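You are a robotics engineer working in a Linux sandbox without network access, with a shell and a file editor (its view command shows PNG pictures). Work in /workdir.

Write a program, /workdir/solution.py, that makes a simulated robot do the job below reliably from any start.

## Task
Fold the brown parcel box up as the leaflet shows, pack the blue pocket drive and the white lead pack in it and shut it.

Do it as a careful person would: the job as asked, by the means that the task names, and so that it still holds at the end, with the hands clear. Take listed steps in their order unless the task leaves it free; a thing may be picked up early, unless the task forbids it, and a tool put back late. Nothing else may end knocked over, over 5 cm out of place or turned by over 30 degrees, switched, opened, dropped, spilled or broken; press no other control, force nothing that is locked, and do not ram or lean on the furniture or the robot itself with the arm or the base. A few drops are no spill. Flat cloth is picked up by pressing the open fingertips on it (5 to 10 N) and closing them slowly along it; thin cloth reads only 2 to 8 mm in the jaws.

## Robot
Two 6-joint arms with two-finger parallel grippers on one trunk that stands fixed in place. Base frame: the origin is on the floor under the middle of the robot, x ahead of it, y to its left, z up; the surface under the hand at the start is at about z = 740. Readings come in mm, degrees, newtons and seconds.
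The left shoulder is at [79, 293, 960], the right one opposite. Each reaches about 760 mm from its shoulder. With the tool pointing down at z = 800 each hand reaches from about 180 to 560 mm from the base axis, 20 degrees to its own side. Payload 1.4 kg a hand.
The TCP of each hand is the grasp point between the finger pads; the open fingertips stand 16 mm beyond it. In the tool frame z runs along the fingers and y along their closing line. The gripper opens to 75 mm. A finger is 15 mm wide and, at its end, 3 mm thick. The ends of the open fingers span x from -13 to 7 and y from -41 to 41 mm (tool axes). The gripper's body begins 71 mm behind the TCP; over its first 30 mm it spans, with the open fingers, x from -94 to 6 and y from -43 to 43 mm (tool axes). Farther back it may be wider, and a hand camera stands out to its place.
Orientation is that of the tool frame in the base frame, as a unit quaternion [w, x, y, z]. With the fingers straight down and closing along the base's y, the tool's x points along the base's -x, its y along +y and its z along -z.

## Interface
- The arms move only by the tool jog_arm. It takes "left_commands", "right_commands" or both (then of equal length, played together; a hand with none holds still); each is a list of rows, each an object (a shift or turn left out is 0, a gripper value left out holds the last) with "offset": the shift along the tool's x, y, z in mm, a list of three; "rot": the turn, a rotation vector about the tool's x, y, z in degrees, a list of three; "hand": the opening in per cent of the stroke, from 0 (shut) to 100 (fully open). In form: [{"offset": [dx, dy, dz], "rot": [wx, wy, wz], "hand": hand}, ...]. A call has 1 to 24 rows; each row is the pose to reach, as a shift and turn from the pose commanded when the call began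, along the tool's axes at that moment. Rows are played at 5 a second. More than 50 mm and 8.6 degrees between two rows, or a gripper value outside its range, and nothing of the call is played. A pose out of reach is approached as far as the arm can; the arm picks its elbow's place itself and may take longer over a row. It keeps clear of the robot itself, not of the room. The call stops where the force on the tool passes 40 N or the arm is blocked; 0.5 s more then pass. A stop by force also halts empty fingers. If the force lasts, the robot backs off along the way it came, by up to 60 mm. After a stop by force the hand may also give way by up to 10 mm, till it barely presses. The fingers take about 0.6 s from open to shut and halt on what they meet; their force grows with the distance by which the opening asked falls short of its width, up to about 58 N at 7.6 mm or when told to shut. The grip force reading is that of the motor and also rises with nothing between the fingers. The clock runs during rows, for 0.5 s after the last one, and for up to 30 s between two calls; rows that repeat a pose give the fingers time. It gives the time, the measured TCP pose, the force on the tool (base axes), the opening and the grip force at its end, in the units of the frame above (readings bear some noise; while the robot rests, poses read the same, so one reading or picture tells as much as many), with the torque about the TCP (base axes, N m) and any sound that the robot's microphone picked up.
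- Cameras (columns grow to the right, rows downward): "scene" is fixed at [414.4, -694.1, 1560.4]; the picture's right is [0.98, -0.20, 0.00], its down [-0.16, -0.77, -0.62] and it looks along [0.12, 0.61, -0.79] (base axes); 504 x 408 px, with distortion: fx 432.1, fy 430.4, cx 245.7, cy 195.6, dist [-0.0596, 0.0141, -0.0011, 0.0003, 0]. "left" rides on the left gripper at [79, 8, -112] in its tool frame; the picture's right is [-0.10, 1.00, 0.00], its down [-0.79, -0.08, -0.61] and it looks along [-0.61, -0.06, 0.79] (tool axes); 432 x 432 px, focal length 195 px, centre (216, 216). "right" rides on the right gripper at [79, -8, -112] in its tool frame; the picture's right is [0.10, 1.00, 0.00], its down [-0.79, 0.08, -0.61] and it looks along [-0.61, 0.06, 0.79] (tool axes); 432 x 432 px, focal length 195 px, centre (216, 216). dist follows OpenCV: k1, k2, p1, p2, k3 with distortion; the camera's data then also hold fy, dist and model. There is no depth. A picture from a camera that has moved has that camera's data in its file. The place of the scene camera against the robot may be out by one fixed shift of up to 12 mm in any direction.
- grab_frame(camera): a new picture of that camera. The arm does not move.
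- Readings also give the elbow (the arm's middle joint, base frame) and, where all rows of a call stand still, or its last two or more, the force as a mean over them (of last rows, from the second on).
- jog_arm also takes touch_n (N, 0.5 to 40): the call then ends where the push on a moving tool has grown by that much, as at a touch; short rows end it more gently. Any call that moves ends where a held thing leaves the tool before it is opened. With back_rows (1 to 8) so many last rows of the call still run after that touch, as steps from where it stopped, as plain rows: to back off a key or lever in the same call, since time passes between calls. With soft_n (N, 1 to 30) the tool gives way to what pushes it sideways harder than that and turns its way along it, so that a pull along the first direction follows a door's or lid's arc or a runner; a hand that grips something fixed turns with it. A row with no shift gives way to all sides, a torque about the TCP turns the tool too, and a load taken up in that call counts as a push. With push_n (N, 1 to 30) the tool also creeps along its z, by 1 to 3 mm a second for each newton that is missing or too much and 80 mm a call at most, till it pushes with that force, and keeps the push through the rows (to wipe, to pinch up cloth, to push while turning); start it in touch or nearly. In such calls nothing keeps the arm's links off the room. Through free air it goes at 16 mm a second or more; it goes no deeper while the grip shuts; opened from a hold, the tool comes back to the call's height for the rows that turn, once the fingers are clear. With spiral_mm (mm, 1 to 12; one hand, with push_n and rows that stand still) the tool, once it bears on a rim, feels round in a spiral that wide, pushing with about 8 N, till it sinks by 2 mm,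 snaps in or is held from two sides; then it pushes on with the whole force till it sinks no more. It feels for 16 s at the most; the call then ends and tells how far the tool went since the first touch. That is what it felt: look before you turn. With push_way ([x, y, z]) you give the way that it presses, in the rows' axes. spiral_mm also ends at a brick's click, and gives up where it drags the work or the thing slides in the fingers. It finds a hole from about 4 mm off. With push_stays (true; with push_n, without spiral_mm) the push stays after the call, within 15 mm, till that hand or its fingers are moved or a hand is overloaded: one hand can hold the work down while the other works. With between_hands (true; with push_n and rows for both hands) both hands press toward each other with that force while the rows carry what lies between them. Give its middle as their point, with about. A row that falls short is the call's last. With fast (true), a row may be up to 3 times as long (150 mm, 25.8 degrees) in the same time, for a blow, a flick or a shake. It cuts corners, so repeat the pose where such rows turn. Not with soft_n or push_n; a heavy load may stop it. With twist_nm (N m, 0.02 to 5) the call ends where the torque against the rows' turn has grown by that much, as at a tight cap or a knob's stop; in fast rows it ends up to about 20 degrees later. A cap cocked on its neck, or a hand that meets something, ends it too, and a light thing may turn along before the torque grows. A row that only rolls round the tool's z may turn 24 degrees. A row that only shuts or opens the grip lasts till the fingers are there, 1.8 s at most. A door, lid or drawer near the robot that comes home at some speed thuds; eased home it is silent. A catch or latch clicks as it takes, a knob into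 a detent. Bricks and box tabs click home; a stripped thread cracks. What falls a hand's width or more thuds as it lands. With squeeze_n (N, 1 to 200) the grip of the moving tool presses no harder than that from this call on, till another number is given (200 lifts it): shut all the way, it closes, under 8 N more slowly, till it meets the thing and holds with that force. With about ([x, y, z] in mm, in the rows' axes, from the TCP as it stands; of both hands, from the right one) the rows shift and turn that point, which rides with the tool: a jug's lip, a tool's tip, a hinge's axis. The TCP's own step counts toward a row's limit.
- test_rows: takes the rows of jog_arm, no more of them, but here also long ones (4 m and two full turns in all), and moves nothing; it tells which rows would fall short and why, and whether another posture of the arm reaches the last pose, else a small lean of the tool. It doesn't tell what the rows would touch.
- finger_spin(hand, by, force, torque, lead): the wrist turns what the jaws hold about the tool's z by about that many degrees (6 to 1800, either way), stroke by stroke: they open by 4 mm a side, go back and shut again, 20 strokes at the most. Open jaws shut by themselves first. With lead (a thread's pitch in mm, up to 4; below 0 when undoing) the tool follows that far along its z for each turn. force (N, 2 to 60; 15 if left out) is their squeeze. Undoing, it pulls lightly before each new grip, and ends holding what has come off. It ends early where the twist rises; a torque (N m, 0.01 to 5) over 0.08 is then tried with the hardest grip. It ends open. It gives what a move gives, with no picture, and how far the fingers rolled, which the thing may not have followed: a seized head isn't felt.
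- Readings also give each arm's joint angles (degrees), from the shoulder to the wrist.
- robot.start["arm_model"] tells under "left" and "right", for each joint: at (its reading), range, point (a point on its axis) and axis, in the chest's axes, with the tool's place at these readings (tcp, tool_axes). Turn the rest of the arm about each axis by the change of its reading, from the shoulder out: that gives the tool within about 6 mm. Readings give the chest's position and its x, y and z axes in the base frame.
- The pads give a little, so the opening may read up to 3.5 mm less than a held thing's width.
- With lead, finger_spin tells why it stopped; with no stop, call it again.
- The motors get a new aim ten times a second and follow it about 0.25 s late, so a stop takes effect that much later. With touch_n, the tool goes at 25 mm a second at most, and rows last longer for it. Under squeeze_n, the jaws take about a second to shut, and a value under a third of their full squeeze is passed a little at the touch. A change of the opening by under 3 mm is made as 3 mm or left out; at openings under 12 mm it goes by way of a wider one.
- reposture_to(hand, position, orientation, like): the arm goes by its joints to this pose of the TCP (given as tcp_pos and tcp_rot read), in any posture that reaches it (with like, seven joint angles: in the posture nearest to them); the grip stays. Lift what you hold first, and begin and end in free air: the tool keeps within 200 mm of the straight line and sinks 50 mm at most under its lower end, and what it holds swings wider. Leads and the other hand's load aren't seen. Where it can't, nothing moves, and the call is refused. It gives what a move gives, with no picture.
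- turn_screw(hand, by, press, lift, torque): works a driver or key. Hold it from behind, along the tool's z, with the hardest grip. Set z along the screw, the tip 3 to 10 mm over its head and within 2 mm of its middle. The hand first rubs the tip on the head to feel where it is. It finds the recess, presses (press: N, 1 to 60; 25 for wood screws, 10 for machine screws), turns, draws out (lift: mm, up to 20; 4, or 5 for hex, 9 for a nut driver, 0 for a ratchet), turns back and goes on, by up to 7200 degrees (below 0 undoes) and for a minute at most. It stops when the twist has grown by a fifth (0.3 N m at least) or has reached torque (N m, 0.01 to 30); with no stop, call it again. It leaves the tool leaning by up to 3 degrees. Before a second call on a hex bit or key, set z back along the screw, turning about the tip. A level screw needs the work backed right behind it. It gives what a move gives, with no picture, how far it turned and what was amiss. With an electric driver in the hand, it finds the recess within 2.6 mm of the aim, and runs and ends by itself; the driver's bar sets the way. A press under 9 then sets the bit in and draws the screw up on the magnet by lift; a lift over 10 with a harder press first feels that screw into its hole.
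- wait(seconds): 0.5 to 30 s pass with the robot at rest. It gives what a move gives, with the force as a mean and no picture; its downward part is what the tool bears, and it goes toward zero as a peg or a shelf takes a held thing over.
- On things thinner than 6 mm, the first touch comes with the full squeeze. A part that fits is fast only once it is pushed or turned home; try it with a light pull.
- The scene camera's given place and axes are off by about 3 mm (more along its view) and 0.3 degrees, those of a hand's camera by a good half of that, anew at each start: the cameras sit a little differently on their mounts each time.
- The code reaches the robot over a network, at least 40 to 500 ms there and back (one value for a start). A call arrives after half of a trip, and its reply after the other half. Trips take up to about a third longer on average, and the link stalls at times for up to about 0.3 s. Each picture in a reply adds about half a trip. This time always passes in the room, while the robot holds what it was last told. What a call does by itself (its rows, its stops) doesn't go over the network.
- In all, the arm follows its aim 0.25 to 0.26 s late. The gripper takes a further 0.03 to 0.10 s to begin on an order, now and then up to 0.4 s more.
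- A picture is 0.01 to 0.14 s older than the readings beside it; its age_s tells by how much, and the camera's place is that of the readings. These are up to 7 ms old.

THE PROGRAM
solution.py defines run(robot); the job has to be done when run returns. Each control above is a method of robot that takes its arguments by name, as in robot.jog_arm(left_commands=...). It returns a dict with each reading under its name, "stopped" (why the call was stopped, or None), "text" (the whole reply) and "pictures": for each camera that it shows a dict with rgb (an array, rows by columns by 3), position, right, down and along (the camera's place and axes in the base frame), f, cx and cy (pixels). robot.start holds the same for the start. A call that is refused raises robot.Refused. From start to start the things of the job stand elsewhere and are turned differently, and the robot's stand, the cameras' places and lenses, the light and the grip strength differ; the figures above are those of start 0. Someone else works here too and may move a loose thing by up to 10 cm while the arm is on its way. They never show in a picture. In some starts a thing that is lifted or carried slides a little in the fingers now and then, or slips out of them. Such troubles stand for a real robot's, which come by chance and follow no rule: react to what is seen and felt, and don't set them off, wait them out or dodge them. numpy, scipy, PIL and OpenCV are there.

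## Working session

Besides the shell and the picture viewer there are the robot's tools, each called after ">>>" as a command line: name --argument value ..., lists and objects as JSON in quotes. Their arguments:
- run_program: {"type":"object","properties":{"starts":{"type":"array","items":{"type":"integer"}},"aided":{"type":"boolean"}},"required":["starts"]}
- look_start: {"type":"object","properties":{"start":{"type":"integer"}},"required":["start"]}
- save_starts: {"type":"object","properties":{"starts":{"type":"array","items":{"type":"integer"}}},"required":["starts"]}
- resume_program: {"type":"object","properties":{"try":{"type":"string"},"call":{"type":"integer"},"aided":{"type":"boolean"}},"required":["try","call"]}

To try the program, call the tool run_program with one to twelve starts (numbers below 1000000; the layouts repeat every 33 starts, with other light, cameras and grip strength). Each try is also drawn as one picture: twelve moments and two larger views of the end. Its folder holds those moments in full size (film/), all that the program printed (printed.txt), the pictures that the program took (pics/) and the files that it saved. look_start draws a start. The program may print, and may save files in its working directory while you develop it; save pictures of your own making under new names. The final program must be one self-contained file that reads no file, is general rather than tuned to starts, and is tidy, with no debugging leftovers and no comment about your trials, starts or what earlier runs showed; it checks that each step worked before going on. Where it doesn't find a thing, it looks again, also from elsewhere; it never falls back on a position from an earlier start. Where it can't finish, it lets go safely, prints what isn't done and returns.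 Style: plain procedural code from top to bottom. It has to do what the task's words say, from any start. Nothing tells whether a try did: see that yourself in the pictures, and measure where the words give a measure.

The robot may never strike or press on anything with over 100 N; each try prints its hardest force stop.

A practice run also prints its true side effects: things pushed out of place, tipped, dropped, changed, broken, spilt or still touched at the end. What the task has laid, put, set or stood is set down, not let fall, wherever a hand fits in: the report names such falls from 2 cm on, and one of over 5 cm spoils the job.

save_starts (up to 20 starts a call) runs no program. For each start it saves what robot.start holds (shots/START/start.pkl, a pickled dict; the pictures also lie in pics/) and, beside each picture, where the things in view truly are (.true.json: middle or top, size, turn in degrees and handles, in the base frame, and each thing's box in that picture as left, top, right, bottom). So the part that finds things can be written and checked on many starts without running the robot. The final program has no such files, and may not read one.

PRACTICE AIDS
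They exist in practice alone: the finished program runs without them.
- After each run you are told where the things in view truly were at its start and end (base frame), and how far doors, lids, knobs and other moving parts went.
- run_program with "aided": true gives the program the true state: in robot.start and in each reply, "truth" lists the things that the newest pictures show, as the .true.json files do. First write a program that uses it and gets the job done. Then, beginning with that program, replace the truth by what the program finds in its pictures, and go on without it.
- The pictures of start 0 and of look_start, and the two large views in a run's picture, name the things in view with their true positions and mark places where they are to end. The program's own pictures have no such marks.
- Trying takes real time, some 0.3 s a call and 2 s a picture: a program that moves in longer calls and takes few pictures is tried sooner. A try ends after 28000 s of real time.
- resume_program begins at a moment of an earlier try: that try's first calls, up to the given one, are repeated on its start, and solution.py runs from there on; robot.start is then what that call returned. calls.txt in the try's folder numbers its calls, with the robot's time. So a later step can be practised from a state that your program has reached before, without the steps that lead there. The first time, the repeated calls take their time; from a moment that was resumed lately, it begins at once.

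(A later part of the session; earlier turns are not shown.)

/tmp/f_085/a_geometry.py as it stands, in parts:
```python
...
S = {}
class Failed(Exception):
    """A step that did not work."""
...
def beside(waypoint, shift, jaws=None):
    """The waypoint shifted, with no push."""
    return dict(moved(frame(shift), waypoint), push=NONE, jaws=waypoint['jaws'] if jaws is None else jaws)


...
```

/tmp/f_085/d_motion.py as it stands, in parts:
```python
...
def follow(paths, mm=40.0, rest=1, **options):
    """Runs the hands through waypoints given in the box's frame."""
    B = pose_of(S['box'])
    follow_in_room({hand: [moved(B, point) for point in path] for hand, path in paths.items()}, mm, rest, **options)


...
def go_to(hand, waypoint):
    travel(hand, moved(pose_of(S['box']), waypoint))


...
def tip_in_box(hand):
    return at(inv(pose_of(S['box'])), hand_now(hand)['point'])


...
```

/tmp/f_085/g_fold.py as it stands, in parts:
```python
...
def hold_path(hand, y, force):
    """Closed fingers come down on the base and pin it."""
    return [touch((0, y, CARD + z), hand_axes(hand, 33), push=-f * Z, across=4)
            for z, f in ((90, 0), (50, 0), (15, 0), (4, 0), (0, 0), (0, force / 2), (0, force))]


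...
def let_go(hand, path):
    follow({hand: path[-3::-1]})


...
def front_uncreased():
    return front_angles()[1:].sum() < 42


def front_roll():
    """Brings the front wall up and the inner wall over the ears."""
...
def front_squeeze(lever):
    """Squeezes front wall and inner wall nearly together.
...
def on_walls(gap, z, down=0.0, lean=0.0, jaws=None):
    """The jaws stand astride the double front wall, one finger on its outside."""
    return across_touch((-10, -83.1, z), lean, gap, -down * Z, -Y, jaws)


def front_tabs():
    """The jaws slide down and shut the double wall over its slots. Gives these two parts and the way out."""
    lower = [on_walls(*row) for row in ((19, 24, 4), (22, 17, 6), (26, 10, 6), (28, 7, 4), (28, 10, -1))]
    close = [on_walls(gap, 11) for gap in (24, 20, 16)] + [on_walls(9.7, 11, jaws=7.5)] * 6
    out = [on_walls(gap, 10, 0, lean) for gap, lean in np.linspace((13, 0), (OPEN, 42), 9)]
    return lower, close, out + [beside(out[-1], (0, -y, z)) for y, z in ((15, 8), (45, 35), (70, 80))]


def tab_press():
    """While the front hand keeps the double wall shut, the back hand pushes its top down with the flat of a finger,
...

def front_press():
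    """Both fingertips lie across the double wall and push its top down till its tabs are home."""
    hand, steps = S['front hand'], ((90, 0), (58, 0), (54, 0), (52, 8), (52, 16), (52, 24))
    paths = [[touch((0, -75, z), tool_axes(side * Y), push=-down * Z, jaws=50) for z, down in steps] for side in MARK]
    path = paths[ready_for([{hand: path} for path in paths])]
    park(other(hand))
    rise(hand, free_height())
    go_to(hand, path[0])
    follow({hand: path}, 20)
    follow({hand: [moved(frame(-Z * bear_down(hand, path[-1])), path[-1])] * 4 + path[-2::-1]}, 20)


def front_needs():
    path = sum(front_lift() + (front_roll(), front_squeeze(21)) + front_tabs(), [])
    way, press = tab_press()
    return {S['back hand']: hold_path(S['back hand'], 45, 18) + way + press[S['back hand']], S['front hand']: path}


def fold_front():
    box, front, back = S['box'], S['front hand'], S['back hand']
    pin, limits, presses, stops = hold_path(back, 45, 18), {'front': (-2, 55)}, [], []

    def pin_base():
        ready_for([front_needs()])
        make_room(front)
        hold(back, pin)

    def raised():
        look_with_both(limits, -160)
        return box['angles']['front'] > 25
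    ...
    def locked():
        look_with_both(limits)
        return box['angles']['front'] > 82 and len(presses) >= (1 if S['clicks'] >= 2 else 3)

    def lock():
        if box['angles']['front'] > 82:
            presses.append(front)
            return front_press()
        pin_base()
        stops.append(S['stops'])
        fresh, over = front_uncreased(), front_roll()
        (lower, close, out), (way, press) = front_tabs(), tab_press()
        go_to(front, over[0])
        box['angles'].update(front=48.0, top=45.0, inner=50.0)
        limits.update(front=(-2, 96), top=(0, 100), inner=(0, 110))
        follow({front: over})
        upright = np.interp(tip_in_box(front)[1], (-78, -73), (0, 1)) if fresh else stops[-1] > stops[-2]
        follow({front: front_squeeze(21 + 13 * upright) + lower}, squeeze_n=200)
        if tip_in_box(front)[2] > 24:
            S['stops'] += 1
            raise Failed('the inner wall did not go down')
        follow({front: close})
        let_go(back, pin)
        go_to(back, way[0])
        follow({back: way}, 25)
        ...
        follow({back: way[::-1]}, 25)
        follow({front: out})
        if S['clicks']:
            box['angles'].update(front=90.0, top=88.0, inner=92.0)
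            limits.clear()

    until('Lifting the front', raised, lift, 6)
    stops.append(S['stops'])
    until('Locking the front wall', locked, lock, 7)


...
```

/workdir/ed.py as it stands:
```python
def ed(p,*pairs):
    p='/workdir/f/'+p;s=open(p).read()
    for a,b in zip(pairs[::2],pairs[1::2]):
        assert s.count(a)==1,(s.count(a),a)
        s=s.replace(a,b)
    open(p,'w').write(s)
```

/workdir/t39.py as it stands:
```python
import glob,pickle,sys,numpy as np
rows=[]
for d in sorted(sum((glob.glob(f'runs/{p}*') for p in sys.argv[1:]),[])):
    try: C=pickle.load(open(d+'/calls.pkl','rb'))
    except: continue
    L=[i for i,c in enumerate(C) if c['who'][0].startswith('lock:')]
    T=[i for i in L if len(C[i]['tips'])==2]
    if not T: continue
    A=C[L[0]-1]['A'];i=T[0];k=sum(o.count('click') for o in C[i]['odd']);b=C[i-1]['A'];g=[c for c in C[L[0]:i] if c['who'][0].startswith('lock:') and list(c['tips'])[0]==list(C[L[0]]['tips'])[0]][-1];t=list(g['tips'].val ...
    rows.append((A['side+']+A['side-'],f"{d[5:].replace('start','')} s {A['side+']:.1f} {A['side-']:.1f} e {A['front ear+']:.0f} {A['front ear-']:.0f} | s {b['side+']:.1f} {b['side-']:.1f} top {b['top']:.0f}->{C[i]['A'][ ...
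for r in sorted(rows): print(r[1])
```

```bash
cd /workdir && python3 t39.py 073 074 075 076 077 079 080; sed -n 380,500p runs/085_start140/calls.txt | cut -c1-150
```

```text
080_107 s 80.3 78.1 e 92 100 | s 88.2 88.2 top 68->83 gap 8.8 grip 21 **
080_53 s 81.9 77.8 e 91 94 | s 88.3 88.3 top 70->80 gap 8.6 grip 34 **
080_60 s 82.5 77.6 e 92 93 | s 87.9 87.9 top 60->67 gap 8.5 grip 24 
080_61 s 81.8 78.3 e 92 90 | s 88.2 88.2 top 68->80 gap 8.8 grip 19 **
080_22 s 82.3 77.9 e 93 93 | s 88.3 88.3 top 70->94 gap 9.0 grip 15 **
079_115 s 79.0 82.7 e 89 91 | s 88.3 88.3 top 70->90 gap 9.0 grip 9 **
080_102 s 80.5 81.2 e 92 92 | s 88.5 88.5 top 73->93 gap 8.8 grip 22 **
079_41 s 80.9 81.1 e 92 93 | s 88.3 88.3 top 69->79 gap 9.1 grip 9 
077_41 s 81.3 80.8 e 94 92 | s 88.3 88.3 top 69->78 gap 9.0 grip 16 
080_36 s 80.4 81.7 e 93 93 | s 88.3 88.3 top 69->83 gap 9.0 grip 15 **
079_36 s 80.3 81.9 e 93 93 | s 88.4 88.4 top 72->89 gap 8.6 grip 26 **
079_107 s 80.7 81.7 e 93 93 | s 88.4 88.4 top 72->81 gap 8.8 grip 20 **
075_50 s 81.3 81.2 e 92 94 | s 88.4 88.4 top 72->82 gap 9.0 grip 17 **
075_59 s 81.4 81.1 e 93 93 | s 88.3 88.3 top 69->70 gap 8.7 grip 36 
077_36 s 80.1 82.4 e 94 93 | s 88.4 88.6 top 71->84 gap 8.6 grip 25 **
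079_102 s 81.2 81.3 e 91 92 | s 88.4 88.4 top 70->84 gap 8.8 grip 20 **
077_53 s 80.8 81.9 e 91 100 | s 88.3 88.3 top 70->77 gap 8.6 grip 35 
075_56 s 81.6 81.3 e 92 93 | s 88.4 88.4 top 72->82 gap 9.0 grip 19 **
080_115 s 80.3 82.6 e 91 92 | s 88.5 88.5 top 73->92 gap 9.0 grip 23 **
076_65 s 81.9 81.0 e 94 94 | s 88.3 88.3 top 69->81 gap 9.0 grip 13 **
079_45 s 82.0 81.1 e 92 93 | s 88.3 88.3 top 69->84 gap 9.0 grip 10 **
075_37 s 81.8 81.5 e 91 93 | s 88.3 88.3 top 69->81 gap 8.7 grip 19 **
075_47 s 81.2 82.1 e 93 93 | s 88.3 88.3 top 69->80 gap 9.0 grip 11 **
076_50 s 81.9 81.4 e 92 92 | s 88.3 88.3 top 70->75 gap 8.7 grip 34 
080_64 s 81.6 81.7 e 93 93 | s 88.5 88.5 top 74->84 gap 8.9 grip 22 **
075_55 s 81.1 82.3 e 90 92 | s 88.3 88.3 top 70->72 gap 8.6 grip 35 
076_46 s 81.9 81.5 e 93 100 | s 88.0 88.3 top 62->83 gap 9.0 grip 12 **
076_60 s 81.2 82.2 e 91 93 | s 88.3 88.4 top 69->83 gap 9.0 grip 14 **
077_34 s 81.6 81.9 e 91 92 | s 88.4 88.4 top 72->88 gap 8.8 grip 19 **
077_64 s 82.6 80.9 e 92 92 | s 88.3 88.3 top 70->80 gap 8.6 grip 31 **
079_64 s 81.3 82.2 e 92 93 | s 91.8 91.8 top 87->90 gap 21.0 grip 51 
075_51 s 81.6 82.2 e 90 92 | s 88.4 88.4 top 72->74 gap 8.7 grip 25 
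080_62 s 81.1 82.7 e 91 92 | s 88.4 88.4 top 72->82 gap 8.9 grip 22 **
077_40 s 81.8 82.1 e 94 93 | s 88.3 88.3 top 69->82 gap 9.0 grip 14 **
076_47 s 81.6 82.4 e 93 92 | s 88.3 88.3 top 70->80 gap 9.0 grip 9 **
077_55 s 81.8 82.2 e 97 92 | s 88.3 88.3 top 69->72 gap 8.6 grip 34 
077_45 s 83.1 81.0 e 94 94 | s 88.4 88.4 top 72->83 gap 9.0 grip 11 **
076_61 s 81.5 82.7 e 92 92 | s 88.3 88.3 top 69->92 gap 8.8 grip 15 **
080_124 s 81.8 82.4 e 90 92 | s 88.3 88.3 top 70->87 gap 9.0 grip 9 **
075_52 s 81.7 82.6 e 91 93 | s 88.3 88.3 top 69->82 gap 9.1 grip 10 **
075_54 s 81.5 82.9 e 91 92 | s 88.3 88.3 top 69->81 gap 9.0 grip 14 **
076_34 s 81.9 82.5 e 90 92 | s 88.3 88.3 top 70->83 gap 8.8 grip 19 **
079_54 s 82.4 82.0 e 90 93 | s 88.3 88.3 top 69->86 gap 9.0 grip 10 **
077_54 s 82.1 82.4 e 92 94 | s 88.4 88.4 top 72->82 gap 9.0 grip 13 **
079_131 s 82.3 82.3 e 91 93 | s 88.3 88.3 top 69->84 gap 9.0 grip 10 **
079_119 s 82.7 81.9 e 92 93 | s 88.3 88.3 top 69->86 gap 8.8 grip 19 **
076_63 s 82.5 82.2 e 92 92 | s 88.8 88.8 top 71->83 gap 9.2 grip 8 **
076_62 s 82.5 82.5 e 91 92 | s 88.3 88.3 top 70->84 gap 8.9 grip 12 **
077_62 s 83.2 82.1 e 97 94 | s 88.5 88.5 top 73->91 gap 8.9 grip 17 **
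079_34 s 83.5 81.8 e 92 92 | s 88.3 88.3 top 69->80 gap 8.8 grip 15 **
075_48 s 83.0 82.4 e 92 92 | s 88.3 88.3 top 69->82 gap 8.8 grip 19 **
075_57 s 82.9 82.7 e 93 92 | s 88.3 88.3 top 70->83 gap 9.1 grip 10 **
380 824.3 s jog_arm
381 825.3 s jog_arm
382 826.3 s reposture_to
383 830.1 s jog_arm
384 830.2 s grab_frame
385 834.3 s jog_arm
386 836.8 s jog_arm
387 840.8 s jog_arm
388 843.6 s jog_arm
389 844.6 s jog_arm
390 848.7 s jog_arm
391 848.8 s grab_frame
392 852.9 s jog_arm
393 855.5 s jog_arm
394 860.1 s jog_arm
395 863.0 s jog_arm
396 864.0 s jog_arm
397 868.0 s jog_arm
398 868.1 s grab_frame
399 869.5 s jog_arm
400 869.6 s grab_frame
401 871.7 s jog_arm
402 874.1 s jog_arm
403 878.0 s jog_arm
404 880.9 s jog_arm
405 881.9 s jog_arm
406 883.5 s jog_arm
407 883.6 s grab_frame
408 885.3 s jog_arm
409 885.4 s grab_frame
410 887.6 s jog_arm
411 890.1 s jog_arm
412 894.1 s jog_arm
413 896.9 s jog_arm
414 897.9 s jog_arm
415 899.5 s jog_arm
416 899.6 s grab_frame
417 901.3 s jog_arm
418 901.4 s grab_frame
419 905.9 s jog_arm
420 908.9 s jog_arm
421 910.5 s jog_arm
422 911.8 s jog_arm
423 914.4 s jog_arm
424 916.6 s jog_arm
425 917.6 s jog_arm
426 919.6 s jog_arm
427 919.7 s grab_frame
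428 922.2 s jog_arm
429 925.0 s jog_arm
430 927.4 s jog_arm
431 931.4 s jog_arm
432 934.2 s jog_arm
433 935.3 s jog_arm
434 936.9 s jog_arm
435 937.0 s grab_frame
436 938.5 s jog_arm
437 938.7 s grab_frame
438 940.9 s jog_arm
439 943.5 s jog_arm
440 948.2 s jog_arm
441 951.2 s jog_arm
442 952.2 s jog_arm
443 953.9 s jog_arm
444 954.0 s grab_frame
445 955.4 s jog_arm
446 955.5 s grab_frame
447 957.6 s jog_arm
448 960.2 s jog_arm
449 964.7 s jog_arm
450 970.1 s jog_arm
451 971.7 s jog_arm
452 972.8 s jog_arm
453 974.4 s jog_arm
454 974.5 s grab_frame
455 975.8 s jog_arm
456 975.9 s grab_frame
457 978.9 s jog_arm
458 981.3 s jog_arm
459 985.1 s jog_arm
460 987.9 s jog_arm
461 989.0 s jog_arm
462 991.0 s jog_arm
463 991.1 s grab_frame
464 993.0 s jog_arm
465 993.1 s grab_frame
466 996.1 s jog_arm
467 998.5 s jog_arm
468 1002.4 s jog_arm
469 1005.2 s jog_arm
470 1006.2 s jog_arm
471 1008.0 s jog_arm
472 1008.1 s grab_frame
473 1009.8 s jog_arm
474 1009.9 s grab_frame
475 1012.8 s jog_arm
476 1015.4 s jog_arm
477 1020.0 s jog_arm
478 1022.9 s jog_arm
479 1023.9 s jog_arm
480 1025.5 s jog_arm
481 1025.6 s grab_frame
482 1027.3 s jog_arm
483 1027.4 s grab_frame
484 1030.4 s jog_arm
485 1033.0 s jog_arm
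486 1038.0 s jog_arm
487 1043.5 s jog_arm
488 1045.1 s jog_arm
489 1046.1 s jog_arm
490 1048.3 s jog_arm
491 1048.6 s grab_frame
492 1050.9 s jog_arm
493 1051.0 s grab_frame
494 1053.5 s jog_arm
495 1053.6 s grab_frame
496 1056.5 s jog_arm
497 1056.6 s grab_frame
498 1059.5 s jog_arm
499 1062.3 s jog_arm
500 1064.5 s jog_arm
```

```bash
cd /workdir && cat f/x_dev.py; grep -l -i "squeeze" runs/0[23]*/out.txt runs/0[23]*/printed.txt 2>/dev/null | head; grep -h -i "squeeze" runs/0[23]*/out.txt runs/0[23]*/printed.txt 2>/dev/null | cut -c1-300 | sort | uniq -c | sort -rn | head
```

```text
# ---- dev hooks (not part of the final program)
import sys,pickle,time,zlib,base64,traceback,os
np.set_printoptions(suppress=True,linewidth=220,precision=1)
_f=open('out.txt','w');_p=print
def print(*a): _p(*a,file=_f,flush=True)
SHORT={'right side':'side+','left side':'side-','right front ear':'front ear+','left front ear':'front ear-','right back ear':'back ear+','left back ear':'back ear-','front wall':'front','wall top':'top','inner wall':'inner','back wall':'back','lid':'lid','lid flap':'flap','right lid wing':'wing+','left lid wing':'wing-'}
D=dict(looks=[],n=0,calls=[],shots=[],A={},P={},off=np.zeros(3))
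def _truth(r):
    for t in r.get('truth') or []:
        if 'now' in t:
            n=SHORT.get(t['name'][17:],t['name'])
            D['A'][n]=t['now']
        elif 'centre' in t: D['P'][t['name']]=np.array([*t['centre'][:2],t['yaw'],t['centre'][2]-740,t.get('tilt',0)])
def TA():
    sw=str.maketrans('+-','-+') if S['box']['flip']<0 else {}
    return {k.translate(sw):v for k,v in D['A'].items()}
def ab(n): return n.replace('front ear','fe').replace('back ear','be').replace('side','s').replace('wing','w').replace('front','F').replace('inner','I').replace('top','T').replace('back','B').replace('lid','L').replace('flap','fl')
def state_line(only=None): return ' '.join(f'{ab(k)}{v:.0f}' if k[-1] not in '+-' else f'{ab(k)}:{v:.0f}' for k,v in sorted(TA().items()) if abs(v)>1.5 and (only is None or only(k)))
_call=call
def call(name,**a):
    r=_call(name,**a);D['n']+=1;_truth(r)
    if name=='grab_frame':
        D['shots'].append(dict(n=D['n'],cam=a['camera'],pic=r['pictures'][a['camera']],A=TA(),P=dict(D['P']),fit=dict(S['fit']),camera=dict(S['camera']),place=S['box']['place'],angles=dict(S['box']['angles']),flip=S['box']['flip']))
    else:
        fr=sys._getframe(1);who=[]
        while fr:
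            if fr.f_code.co_name not in('play','follow','follow_in_room','until','<lambda>','run','<listcomp>','<dictcomp>','_run','w'): who.append(fr.f_code.co_name+':'+str(fr.f_lineno))
            if fr.f_code.co_name=='run': break
            fr=fr.f_back
        B=pose_of(S['box']) if S['box']['place'] is not None else np.eye(4);tips={}
        for h in HANDS:
            if h+'_commands' in a: tips[h]=(at(inv(B),hand_now(h)['point']),B[:3,:3].T@r[h+'_contact_force'],r[h+'_finger_gap'],r[h+'_grasp_force'])
        odd=[l[:200] for l in r['text'].split('\n') if 'reach' in l or 'stopped' in l or 'heard' in l]
        D['calls'].append(dict(n=D['n'],t=r['time_s'],who=who[:3],tips=tips,A=TA(),P=dict(D['P']),odd=odd,place=S['box']['place']))
        if odd: print('  !!',D['n'],who[:2],odd)
    return r
def perr(thing,name,half=False):
    if name not in D['P']: return ''
    e=thing['place']-D['P'][name][:3]
    e[2]=wrapped(2*(e[2]-90))/2 if half else wrapped(e[2])
    return e
_shoot=shoot
def shoot(c):
    v=_shoot(c);v['n']=D['n'];return v
_follow_box=follow_box
def follow_box(views,creases,reach):
    b=S['box'];D['looks'].append(dict(n=[v['n'] for v in views],creases=dict(creases),reach=reach,place=b['place'],angles=dict(b['angles']),flip=b['flip'],off=D['off'],A=TA(),P=dict(D['P'])))
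    ok=_follow_box(views,creases,reach);A=TA()
    print(D['n'],'t%.0f'%S['reply']['time_s'],'look' if ok else 'LOOK FAILED',b['place'].round().astype(int),'err',perr(b,'brown parcel box')-D['off'] if A else '',' '.join(f"{ab(k)}={b['angles'][k]:.0f}({A.get(k,0):.0f})" for k in creases))
    return ok
_fit_arms=fit_arms
def fit_arms(s,r):
    D['mis']=_fit_arms(s,r);D['sight']=s;return D['mis']
_calibrate=calibrate
def calibrate():
    try: _calibrate()
    finally:
        if D['P']: D['off']=perr(S['box'],'brown parcel box')
        print('calibrated t',S['reply']['time_s'],'off',D['off'],'n',''.join(o['hand'][0] for o in D.get('sight',[])),'mis',D.get('mis',np.zeros(1)).round())
def save_state(k):
    st={key:v for key,v in S.items() if key not in('robot','reply','views','trail')}
    pickle.dump(dict(S=st,k=k,n=D['n'],off=D['off'],t=S['reply']['time_s']),open(f'state{k}.pkl','wb'))
def run(robot):
    RESUME,AT=min(RESUMES,key=lambda r:abs(r[0]-robot.start['time_s']))[1:] if RESUMES else (None,None)
    if RESUME: robot.start=robot.wait(seconds=.5);S.update(robot=robot,reply=robot.start,views=[])
    else: begin(robot)
    _truth(robot.start);k0=0;t0=time.time()
    try:
        if RESUME:
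            R=pickle.loads(zlib.decompress(base64.b64decode(RESUME)));S.update(R['S']);S.setdefault('adrift',set());S.setdefault('stops',0);S.setdefault('wary',0);S['trail']=[];k0=R['k'];D['n']=R['n']+1;D['off']=R['off']
            if AT:
                D['n']=AT[0]+1;S['box']['place']=np.array(AT[1][:3])+D['off'];S['box']['angles'].update({k:v for k,v in AT[2].items() if k in S['box']['angles']});S['box']['place'][2]=S['box']['place'][2]%360 if S['box']['flip']>0 else S['box']['place'][2]
                S['command']={h:read_pose(robot.start,h) for h in HANDS};S['jaws']={h:min(robot.start[h+'_finger_gap'],75) for h in HANDS}
                if AT[3] is not None: k0=AT[3]
        for k,step in enumerate(STEPS):
            if k<k0: continue
            if k>=STOP: break
            save_state(k);print('==',k,step.__name__,'call',D['n'],'t',S['reply']['time_s'],state_line());step()
        else: k+=1;[park(h) for h in HANDS]
        save_state(k);print('END t',S['reply']['time_s'],state_line(),{n[:5]:p for n,p in D['P'].items()})
    except Exception:
        e=sys.exc_info()[1];print('FAILED',e if isinstance(e,Failed) else traceback.format_exc()[-900:],state_line())
    print('real',round(time.time()-t0))
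    pickle.dump(D['shots'],open('shots.pkl','wb'));pickle.dump(D['calls'],open('calls.pkl','wb'));pickle.dump(D['looks'],open('looks.pkl','wb'))
runs/021_start14/out.txt
runs/022_start14/out.txt
runs/023_start14/out.txt
runs/027_start14/out.txt
runs/028_start14/out.txt
runs/029_start14/out.txt
runs/030_start14/out.txt
runs/031_start14/out.txt
runs/033_start14/out.txt
runs/035_start14/out.txt
      1 276 squeezed r tip [-17.1 -21.2   7.4] cmd [-13.1  10.   -9.3] F [ 1.4 -0.5  3.1] gap 39.6 (387.0, -75.0, 741.0, 166.0, 0) {'flap': 17.8, 'bear-': 83.3, 'bear+': 83.8, 'fear+': 89.6, 'side-': 89.7, 'top': 93.4, 'front': 89.4, 'inner': 85.8, 'side+': 89.7}
      1 271 squeezed r tip [-18.2 -22.1   7.9] cmd [-13.4  10.1  -9.7] F [-1.6  0.1  0. ] gap 40.9 (389.0, -76.0, 742.0, 167.0, 0) {'flap': 17.8, 'bear-': 83.3, 'bear+': 83.8, 'fear+': 89.6, 'side-': 89.7, 'top': 93.4, 'front': 89.4, 'inner': 85.8, 'side+': 89.7}
      1 266 squeezed r tip [-15.9 -21.5   6.8] cmd [-13.8  10.2 -10.2] F [4.9 0.8 1.2] gap 39.4 (390.0, -77.0, 742.0, 168.0, 0) {'flap': 17.8, 'bear-': 83.3, 'bear+': 83.8, 'side-': 89.7, 'fear+': 89.6, 'top': 93.4, 'front': 89.4, 'inner': 85.8, 'side+': 89.7}
      1 261 squeezed r tip [-16.2 -21.5   6.9] cmd [-13.9  10.2 -10.4] F [5.3 1.4 0.5] gap 39.2 (392.0, -77.0, 741.0, 169.0, 0) {'flap': 17.8, 'bear-': 83.3, 'bear+': 83.8, 'fear+': 89.6, 'side-': 89.7, 'top': 93.4, 'front': 89.4, 'inner': 85.8, 'side+': 89.7}
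      1 256 squeezed r tip [-16.3 -22.6   6.5] cmd [-14.3  10.3 -11. ] F [5.5 2.2 2.3] gap 39.1 (395.0, -78.0, 742.0, 170.0, 0) {'flap': 17.8, 'bear-': 83.3, 'bear+': 83.8, 'side-': 89.7, 'fear+': 89.6, 'top': 93.4, 'front': 89.4, 'inner': 85.8, 'side+': 89.7}
      1 251 squeezed r tip [-16.3 -23.1   5.4] cmd [-14.9  10.6 -12. ] F [4.4 1.4 8.3] gap 38.7 (401.0, -80.0, 742.0, 174.0, 0) {'flap': 17.8, 'bear-': 83.3, 'bear+': 83.9, 'side-': 89.8, 'fear+': 89.6, 'top': 93.4, 'front': 89.4, 'inner': 85.7, 'side+': 89.7}
      1 249 squeezed r tip [-48.9   0.3   0.7] cmd [-42.7   8.2  -6.2] F [ 1.7  1.5 14.8] gap 48.2 (380.0, -64.0, 742.0, 173.0, 0) {'wing-': 84.5, 'flap': 91.5, 'wing+': 89.5, 'bear-': 83.0, 'bear+': 83.5, 'side-': 89.7, 'top': 93.3, 'front': 89.4, 'inner': 85.8, 'side+': 89.6}
      1 244 squeezed r tip [11.4 23.3 19.1] cmd [-0.3 -9.4 -4. ] F [-0.7 -0.9 -0.6] gap 38.9 (403.0, -80.0, 742.0, 174.0, 0) {'flap': 17.8, 'bear+': 83.9, 'bear-': 83.3, 'side+': 89.7, 'fear+': 89.6, 'top': 93.4, 'front': 89.4, 'inner': 85.7, 'side-': 89.8}
      1 244 squeezed r tip [-34.7   0.5   0.6] cmd [-29.9   8.2  -7.1] F [-2.  -0.2 14.1] gap 58.9 (383.0, -65.0, 742.0, 173.0, 0) {'wing-': 45.5, 'flap': 91.5, 'bear-': 83.0, 'wing+': 89.5, 'bear+': 83.5, 'side-': 89.7, 'top': 93.3, 'front': 89.4, 'inner': 85.8, 'side+': 89.6}
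      1 239 squeezed r tip [11.7 22.2 18.9] cmd [-0.  -9.5 -4.2] F [2.9 1.8 1.7] gap 40.1 (404.0, -79.0, 742.0, 175.0, 0) {'flap': 17.8, 'bear+': 83.9, 'bear-': 83.3, 'side+': 89.7, 'fear+': 89.6, 'top': 93.4, 'front': 89.4, 'inner': 85.7, 'side-': 89.8}
```

```bash
cd /workdir && cat cl.py; cat mock.py; cat so2.py
```

```text
# cl.py RUNPREFIX n0 n1 : list calls
import sys,glob,pickle,numpy as np
np.set_printoptions(suppress=True,linewidth=220,precision=0)
d=(glob.glob(f"runs/{sys.argv[1]}") or glob.glob(f"runs/{sys.argv[1]}*"))[0];C=pickle.load(open(d+'/calls.pkl','rb'));a,b=int(sys.argv[2]),int(sys.argv[3]);keys=sys.argv[4:] 
def v(x): return '('+','.join(f'{t:.0f}' for t in x)+')'
for c in C:
    if a<=c['n']<=b:
        print(c['n'],'t%.0f'%c['t'],'<'.join(c['who'][:2]),' '.join(f"{h[0]} tip{v(t[0])} F{v(t[1])} g{t[2]:.0f}/{t[3]:.0f}" for h,t in c['tips'].items()),' '.join(f"{k}={c['A'].get(k,0):.0f}" for k in keys),v(c['P']['brown parcel box']) if 'brown parcel box' in c['P'] else '',*c['odd'])
# mock.py STATEFILE... : runs the plan from state1 with no physics and no vision; lists reach trouble
import sys,glob,pickle,os,time
for f in sorted(glob.glob('/workdir/f/*.py')):
    if '/x_' not in f: exec(compile(open(f).read(),f,'exec'))
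np.set_printoptions(suppress=True,linewidth=200,precision=0)
V=os.environ.get('V')
class Robot:
    class Refused(Exception): pass
    def __init__(s): s.T=dict(S['command']);s.t=0;s.gap={h:75 for h in HANDS};s.n=0
    def reply(s):
        r=dict(stopped=None,text='',time_s=s.t)
        for h,T in s.T.items():
            x,y,z,w=Rotation.from_matrix(T[:3,:3]).as_quat();r[h+'_tcp_pos']=T[:3,3];r[h+'_tcp_rot']=[w,x,y,z];r[h+'_finger_gap']=s.gap[h] or 50;r[h+'_joint angles']=[0]*7;r[h+'_contact_force']=np.zeros(3);r[h+'_grasp_force']=0
        return r
    def reposture_to(s,**k): s.t+=1;return s.reply()
    def jog_arm(s,**k):
        for h in HANDS:
            rows=k.get(h+'_commands')
            if not rows: continue
            assert len(rows)<=24;A=s.T[h];prev=A
            for r in rows:
                T=A@frame(r['offset'],turn(r['rot']));d,a=apart(prev,T);assert d<=50 and a<=8.6,(d,a);prev=T
                if h=='left' and BIN[0] is not None and binder_gap(h,T)<12: kk='BIN'+who();bad[kk]=min(bad.get(kk,99),round(binder_gap(h,T)));V and print(log[-1],kk,rows.index(r),len(rows),T[:3,3],T[:3,0]*10,binder_gap(h,T),clearance(h,T[None]))
            s.T[h]=prev;s.gap[h]=rows[-1]['hand']*.75;n=len(rows)
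        s.t+=n*.2+.8;s.n+=1;return s.reply()
def who():
    fr=sys._getframe(2);w=[]
    while fr and len(w)<3:
        if fr.f_code.co_name not in('play','follow','follow_in_room','until','<lambda>','<listcomp>','<dictcomp>','go_to'): w.append(fr.f_code.co_name+':'+str(fr.f_lineno))
        fr=fr.f_back
    return '<'.join(w)
_cf=command_for;bad={}
def command_for(h,w):
    m=reach_margin(h,w['pose'])
    c=clearance(h,w['pose'][None])[0]
    if V=='air' and c<-6 and 'act' not in who()[:4] and 'hold' not in who()[:4]: k='AIR'+who();bad[k]=min(bad.get(k,0),round(float(c)))
    if m<-.5: k=h[0]+':'+who();bad[k]=min(bad.get(k,0),round(float(m)))
    return _cf(h,w)
def shoot(c): S['robot'].t+=.5;S['pics']=S.get('pics',0)+1;return {}
def follow_box(v,c,r):
    a=S['box']['angles']
    if 'front' in c and a['front']<5: a['front']+=3 if a['front']<2 else 31
    if a['front']==48: a.update(front=90,top=90,inner=90);S['clicks']=2
    return True
def follow_item(i,v): return True
_take=take
def take(i,h,*a):
    try: _take(i,h,*a)
    except Failed as e:
        if 'rightly' not in str(e): raise
    i['thick0']=i['thick']
def wrap(n):
    f=globals()[n]
    def w(*a):
        r=f(*a);log.append(f"{n[:5]}{(a[0]['place'] if isinstance(a[0],dict) else S['box']['place']).round().astype(int)}");return r
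    globals()[n]=w
for n in('carry_box','drag_blank','move_item','pull_nearer'): wrap(n)
_rf=ready_for
def ready_for(jobs,spare=1.5,next_grips=()):
    k=_rf(jobs,spare,next_grips);m=job_margins(S['box']['place'][None],jobs[k],S['items'],next_grips)[0]
    if m<spare: log.append(f'!m{m:.0f}')
    return k
def add_air():
    free=(S['footing']>0).astype(np.uint8);inside=free|(free.cumsum(0)==0)|(free.sum(0)<=25)
    a,b=(cv2.distanceTransform(p.astype(np.uint8),cv2.DIST_L2,5) for p in (inside,1-inside));S.setdefault('air',(a-b)*CELL)
BIN=[None]
def rechart(r):
    global top_view
    BIN[0]=None
    if not os.path.exists(f'/tmp/tv/{r}.pkl'): return
    T=pickle.load(open(f'/tmp/tv/{r}.pkl','rb'));top_view=lambda v,c:T.max(0);chart_table([])
    for c in pickle.load(open(f'runs/{r}/calls.pkl','rb')):
        if 'ring binder' in c['P']:
            x,y=c['P']['ring binder'][:2].round()
            if x%10==8: x,y=x+3,y-85
            BIN[0]=np.array([x-143,y-40])+pickle.load(open(f'runs/{r}/state1.pkl','rb'))['off'][:2];return
def binder_gap(h,T):
    T=true_pose(h,T,S['fit'][h]);w=at(T,WRIST_IN_TOOL)
    P=np.vstack([at(T,np.vstack([TOOL_CORNERS,(-90,72,-55),(-90,-72,-55),(0,41,16),(0,-41,16)])),w+110*unit((w-arm_base(h))*(1,1,0))])
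    d=np.column_stack([BIN[0][0]-P[:,0],BIN[0][1]-P[:,1],P[:,2]-TABLE-330])
    return np.where(d.max(1)>0,np.linalg.norm(np.maximum(d,0),axis=1),d.max(1)).min()
files={}
for d in sorted(glob.glob('/workdir/runs/*/state1.pkl')): files[int(d.split('start')[1].split('/')[0])]=d
for i in ([int(a) for a in sys.argv[1:]] or sorted({k%33:k for k in sorted(files)}.values(),key=lambda k:k%33)):
    S.clear();S.update(pickle.load(open(files[i],'rb'))['S']);S['adrift']=set();add_air();rechart(files[i].split('/')[-2]);S['stops']=0;S['wary']=0;S['trail']=[];S['robot']=Robot();S['reply']=S['robot'].reply();log=[];bad.clear();t0=time.time()
    S['box']={**new_box(),'place':S['box']['place']}
    S['items']=[{**new_item(*a),'place':it['place']} for it,a in zip(S['items'],(('lead pack','white',100,50,20),('pocket drive','blue',98,54,17)))]
    S['box']['flip']=1.0 if cos(S['box']['place'][2])<0 else -1.0;S['front hand'],S['back hand']=HANDS[::int(S['box']['flip'])]
    try:
        for k,step in enumerate(STEPS[1:]):
            log.append(f'|{k+1}');step()
            if k==0: log.append(f"home{S['home'].astype(int)}")
    except Failed as e: log.append('FAILED '+str(e))
    print(i,re.sub(' +',' ',' '.join(log)).replace('[ ','['),bad or '','t',round(S['robot'].t),'pics',S['pics'],'cpu',round(time.time()-t0))
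import resource;print('rss',resource.getrusage(resource.RUSAGE_SELF).ru_maxrss//1000)
# so2.py RUNPREFIX [from step]: shorter: only stage headers, troubles and the last look before each
import sys,glob,re
k0=int(sys.argv[2]) if sys.argv[2:] else 99
for d in sorted(glob.glob(f'runs/{sys.argv[1]}*')):
    print('##',d[5:]);out=[];k=0;cnt=0
    for l in open(d+'/out.txt'):
        l=l.rstrip();m=re.match(r'(\d+) t(\d+) look \[(.*?)\] err \[(.*?)\] ?(.*)',l)
        if l.startswith('calibrated') or l.startswith('== 0') or l.startswith('real') or 'left the tool' in l and '!!' in l: continue
        if l.startswith('=='):
            k=int(l.split()[1]);w=l.split();out.append(f' |{k}@{w[4]},t{float(w[6]):.0f}');continue
        if m:
            e=max(abs(float(x)) for x in m[4].split());p=','.join(m[3].split())
            if k>=k0 or e>4: out.append(f"{m[1]}[{p}]{'E%.0f'%e if e>2.5 else ''} {m[5]}".rstrip()+';')
        elif '!!' in l:
            m=re.match(r"\s*!! (\d+) \['(.*?)'.*?\] \[(.*)",l);t=re.sub(r"the force on the tool passed its limit at 40 N.*","40N",m[3])
            out.append(f"!{m[1]} {m[2].split(':')[0]} {t[1:70]}".replace("stopped in ","").replace(" hand","").replace("heard: ",""))
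        elif '40 N' in l: continue
        else: out.append('\n'+l[:230]+'\n')
    print(re.sub(r'\n\s*\n','\n',' '.join(out)).strip())
```

```bash
cd /workdir && grep -n squeeze_n f/[a-h]*.py && cat > /tmp/e1.py <<'EOF'
from ed import ed
ed('g_fold.py',
'''def front_tabs():
    """The jaws slide down and shut the double wall over its slots. Gives these two parts and the way out."""
    lower = [on_walls(*row) for row in ((19, 24, 4), (22, 17, 6), (26, 10, 6), (28, 7, 4), (28, 10, -1))]
''','''def front_astride():
    """The way down over a front wall that stands."""
    return [beside(on_walls(44, z), -12 * Y) for z in (100, 60, 11)] + [on_walls(28, 11)]


def front_tabs():
    """The jaws slide down and shut the double wall over its slots. Gives these two parts and the way out."""
    lower = [on_walls(*row) for row in ((19, 24, 4), (22, 17, 6), (26, 10, 6), (28, 7, 4), (28, 10, -1))]
''',
'''def front_press():
    """Both fingertips lie across the double wall and push its top down till its tabs are home."""
    hand, steps = S['front hand'], ((90, 0), (58, 0), (54, 0), (52, 8), (52, 16), (52, 24))
''','''def front_press(force):
    """Both fingertips lie across the double wall and push its top down till its tabs are home."""
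    hand, steps = S['front hand'], ((90, 0), (58, 0), (54, 0), (52, 8), (52, 16), (52, force))
''',
'''    pin, limits, presses, stops = hold_path(back, 45, 18), {'front': (-2, 55)}, [], []
''','''    pin, limits, deeds, stops = hold_path(back, 45, 18), {'front': (-2, 55)}, ['lift'], []
''',
'''        return box['angles']['front'] > 82 and len(presses) >= (1 if S['clicks'] >= 2 else 3)

    def lock():
        if box['angles']['front'] > 82:
            presses.append(front)
            return front_press()
        pin_base()
        stops.append(S['stops'])
        fresh, over = front_uncreased(), front_roll()
        (lower, close, out), (way, press) = front_tabs(), tab_press()
        go_to(front, over[0])
        box['angles'].update(front=48.0, top=45.0, inner=50.0)
        limits.update(front=(-2, 96), top=(0, 100), inner=(0, 110))
        follow({front: over})
        upright = np.interp(tip_in_box(front)[1], (-78, -73), (0, 1)) if fresh else stops[-1] > stops[-2]
        follow({front: front_squeeze(21 + 13 * upright) + lower}, squeeze_n=200)
        if tip_in_box(front)[2] > 24:
            S['stops'] += 1
            raise Failed('the inner wall did not go down')
        follow({front: close})
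        let_go(back, pin)
''','''        return box['angles']['front'] > 82 and S['clicks'] >= 2 and deeds[-1] == 'press'

    def roll_over():
        stops.append(S['stops'])
        fresh, over = front_uncreased(), front_roll()
        go_to(front, over[0])
        S['clicks'] = 0
        box['angles'].update(front=48.0, top=45.0, inner=50.0)
        follow({front: over})
        upright = np.interp(tip_in_box(front)[1], (-78, -73), (0, 1)) if fresh else stops[-1] > stops[-2]
        follow({front: front_squeeze(21 + 13 * upright) + front_tabs()[0]}, squeeze_n=200)
        if tip_in_box(front)[2] > 24:
            S['stops'] += 1
            raise Failed('the inner wall did not go down')

    def lock():
        stands = box['angles']['front'] > 82
        if stands and deeds[-1] != 'press':
            deeds.append('press')
            return front_press(min(20 + 4 * deeds.count('press'), 30))
        deeds.append('pinch')
        pin_base()
        limits.update(front=(-2, 96), top=(0, 100), inner=(0, 110))
        if stands:
            go_to(front, front_astride()[0])
            follow({front: front_astride()}, 20)
        else:
            roll_over()
        (_, close, out), (way, press) = front_tabs(), tab_press()
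        follow({front: close}, squeeze_n=16)
        let_go(back, pin)
''',
'''locked, lock, 7)''','''locked, lock, 10)''',
'''(front_roll(), front_squeeze(21)) + front_tabs(), [])''','''(front_roll(), front_squeeze(21), front_astride()) + front_tabs(), [])''')
EOF
cat ed.py; PYTHONPATH=. python3 /tmp/e1.py
```

```text
f/f_place.py:152:    follow_in_room({hand: [beside(path[0], -2 * Z)]}, 10, 2, squeeze_n=200)
f/g_fold.py:102:        follow({hand: [moved(lower, point) for point in pinned]}, squeeze_n=14)
f/g_fold.py:185:        follow({holder: clamp[3:4] * 4 + clamp[4:]}, squeeze_n=200)
f/g_fold.py:188:        follow({worker: squeeze}, squeeze_n=25)
f/g_fold.py:379:        follow({front: front_squeeze(21 + 13 * upright) + lower}, squeeze_n=200)
f/g_fold.py:448:        follow({back: swing + way_out}, squeeze_n=200)
f/h_items.py:95:    follow_in_room({hand: [dict(grip, jaws=0)] * 6}, squeeze_n=25)
def ed(p,*pairs):
    p='/workdir/f/'+p;s=open(p).read()
    for a,b in zip(pairs[::2],pairs[1::2]):
        assert s.count(a)==1,(s.count(a),a)
        s=s.replace(a,b)
    open(p,'w').write(s)
```

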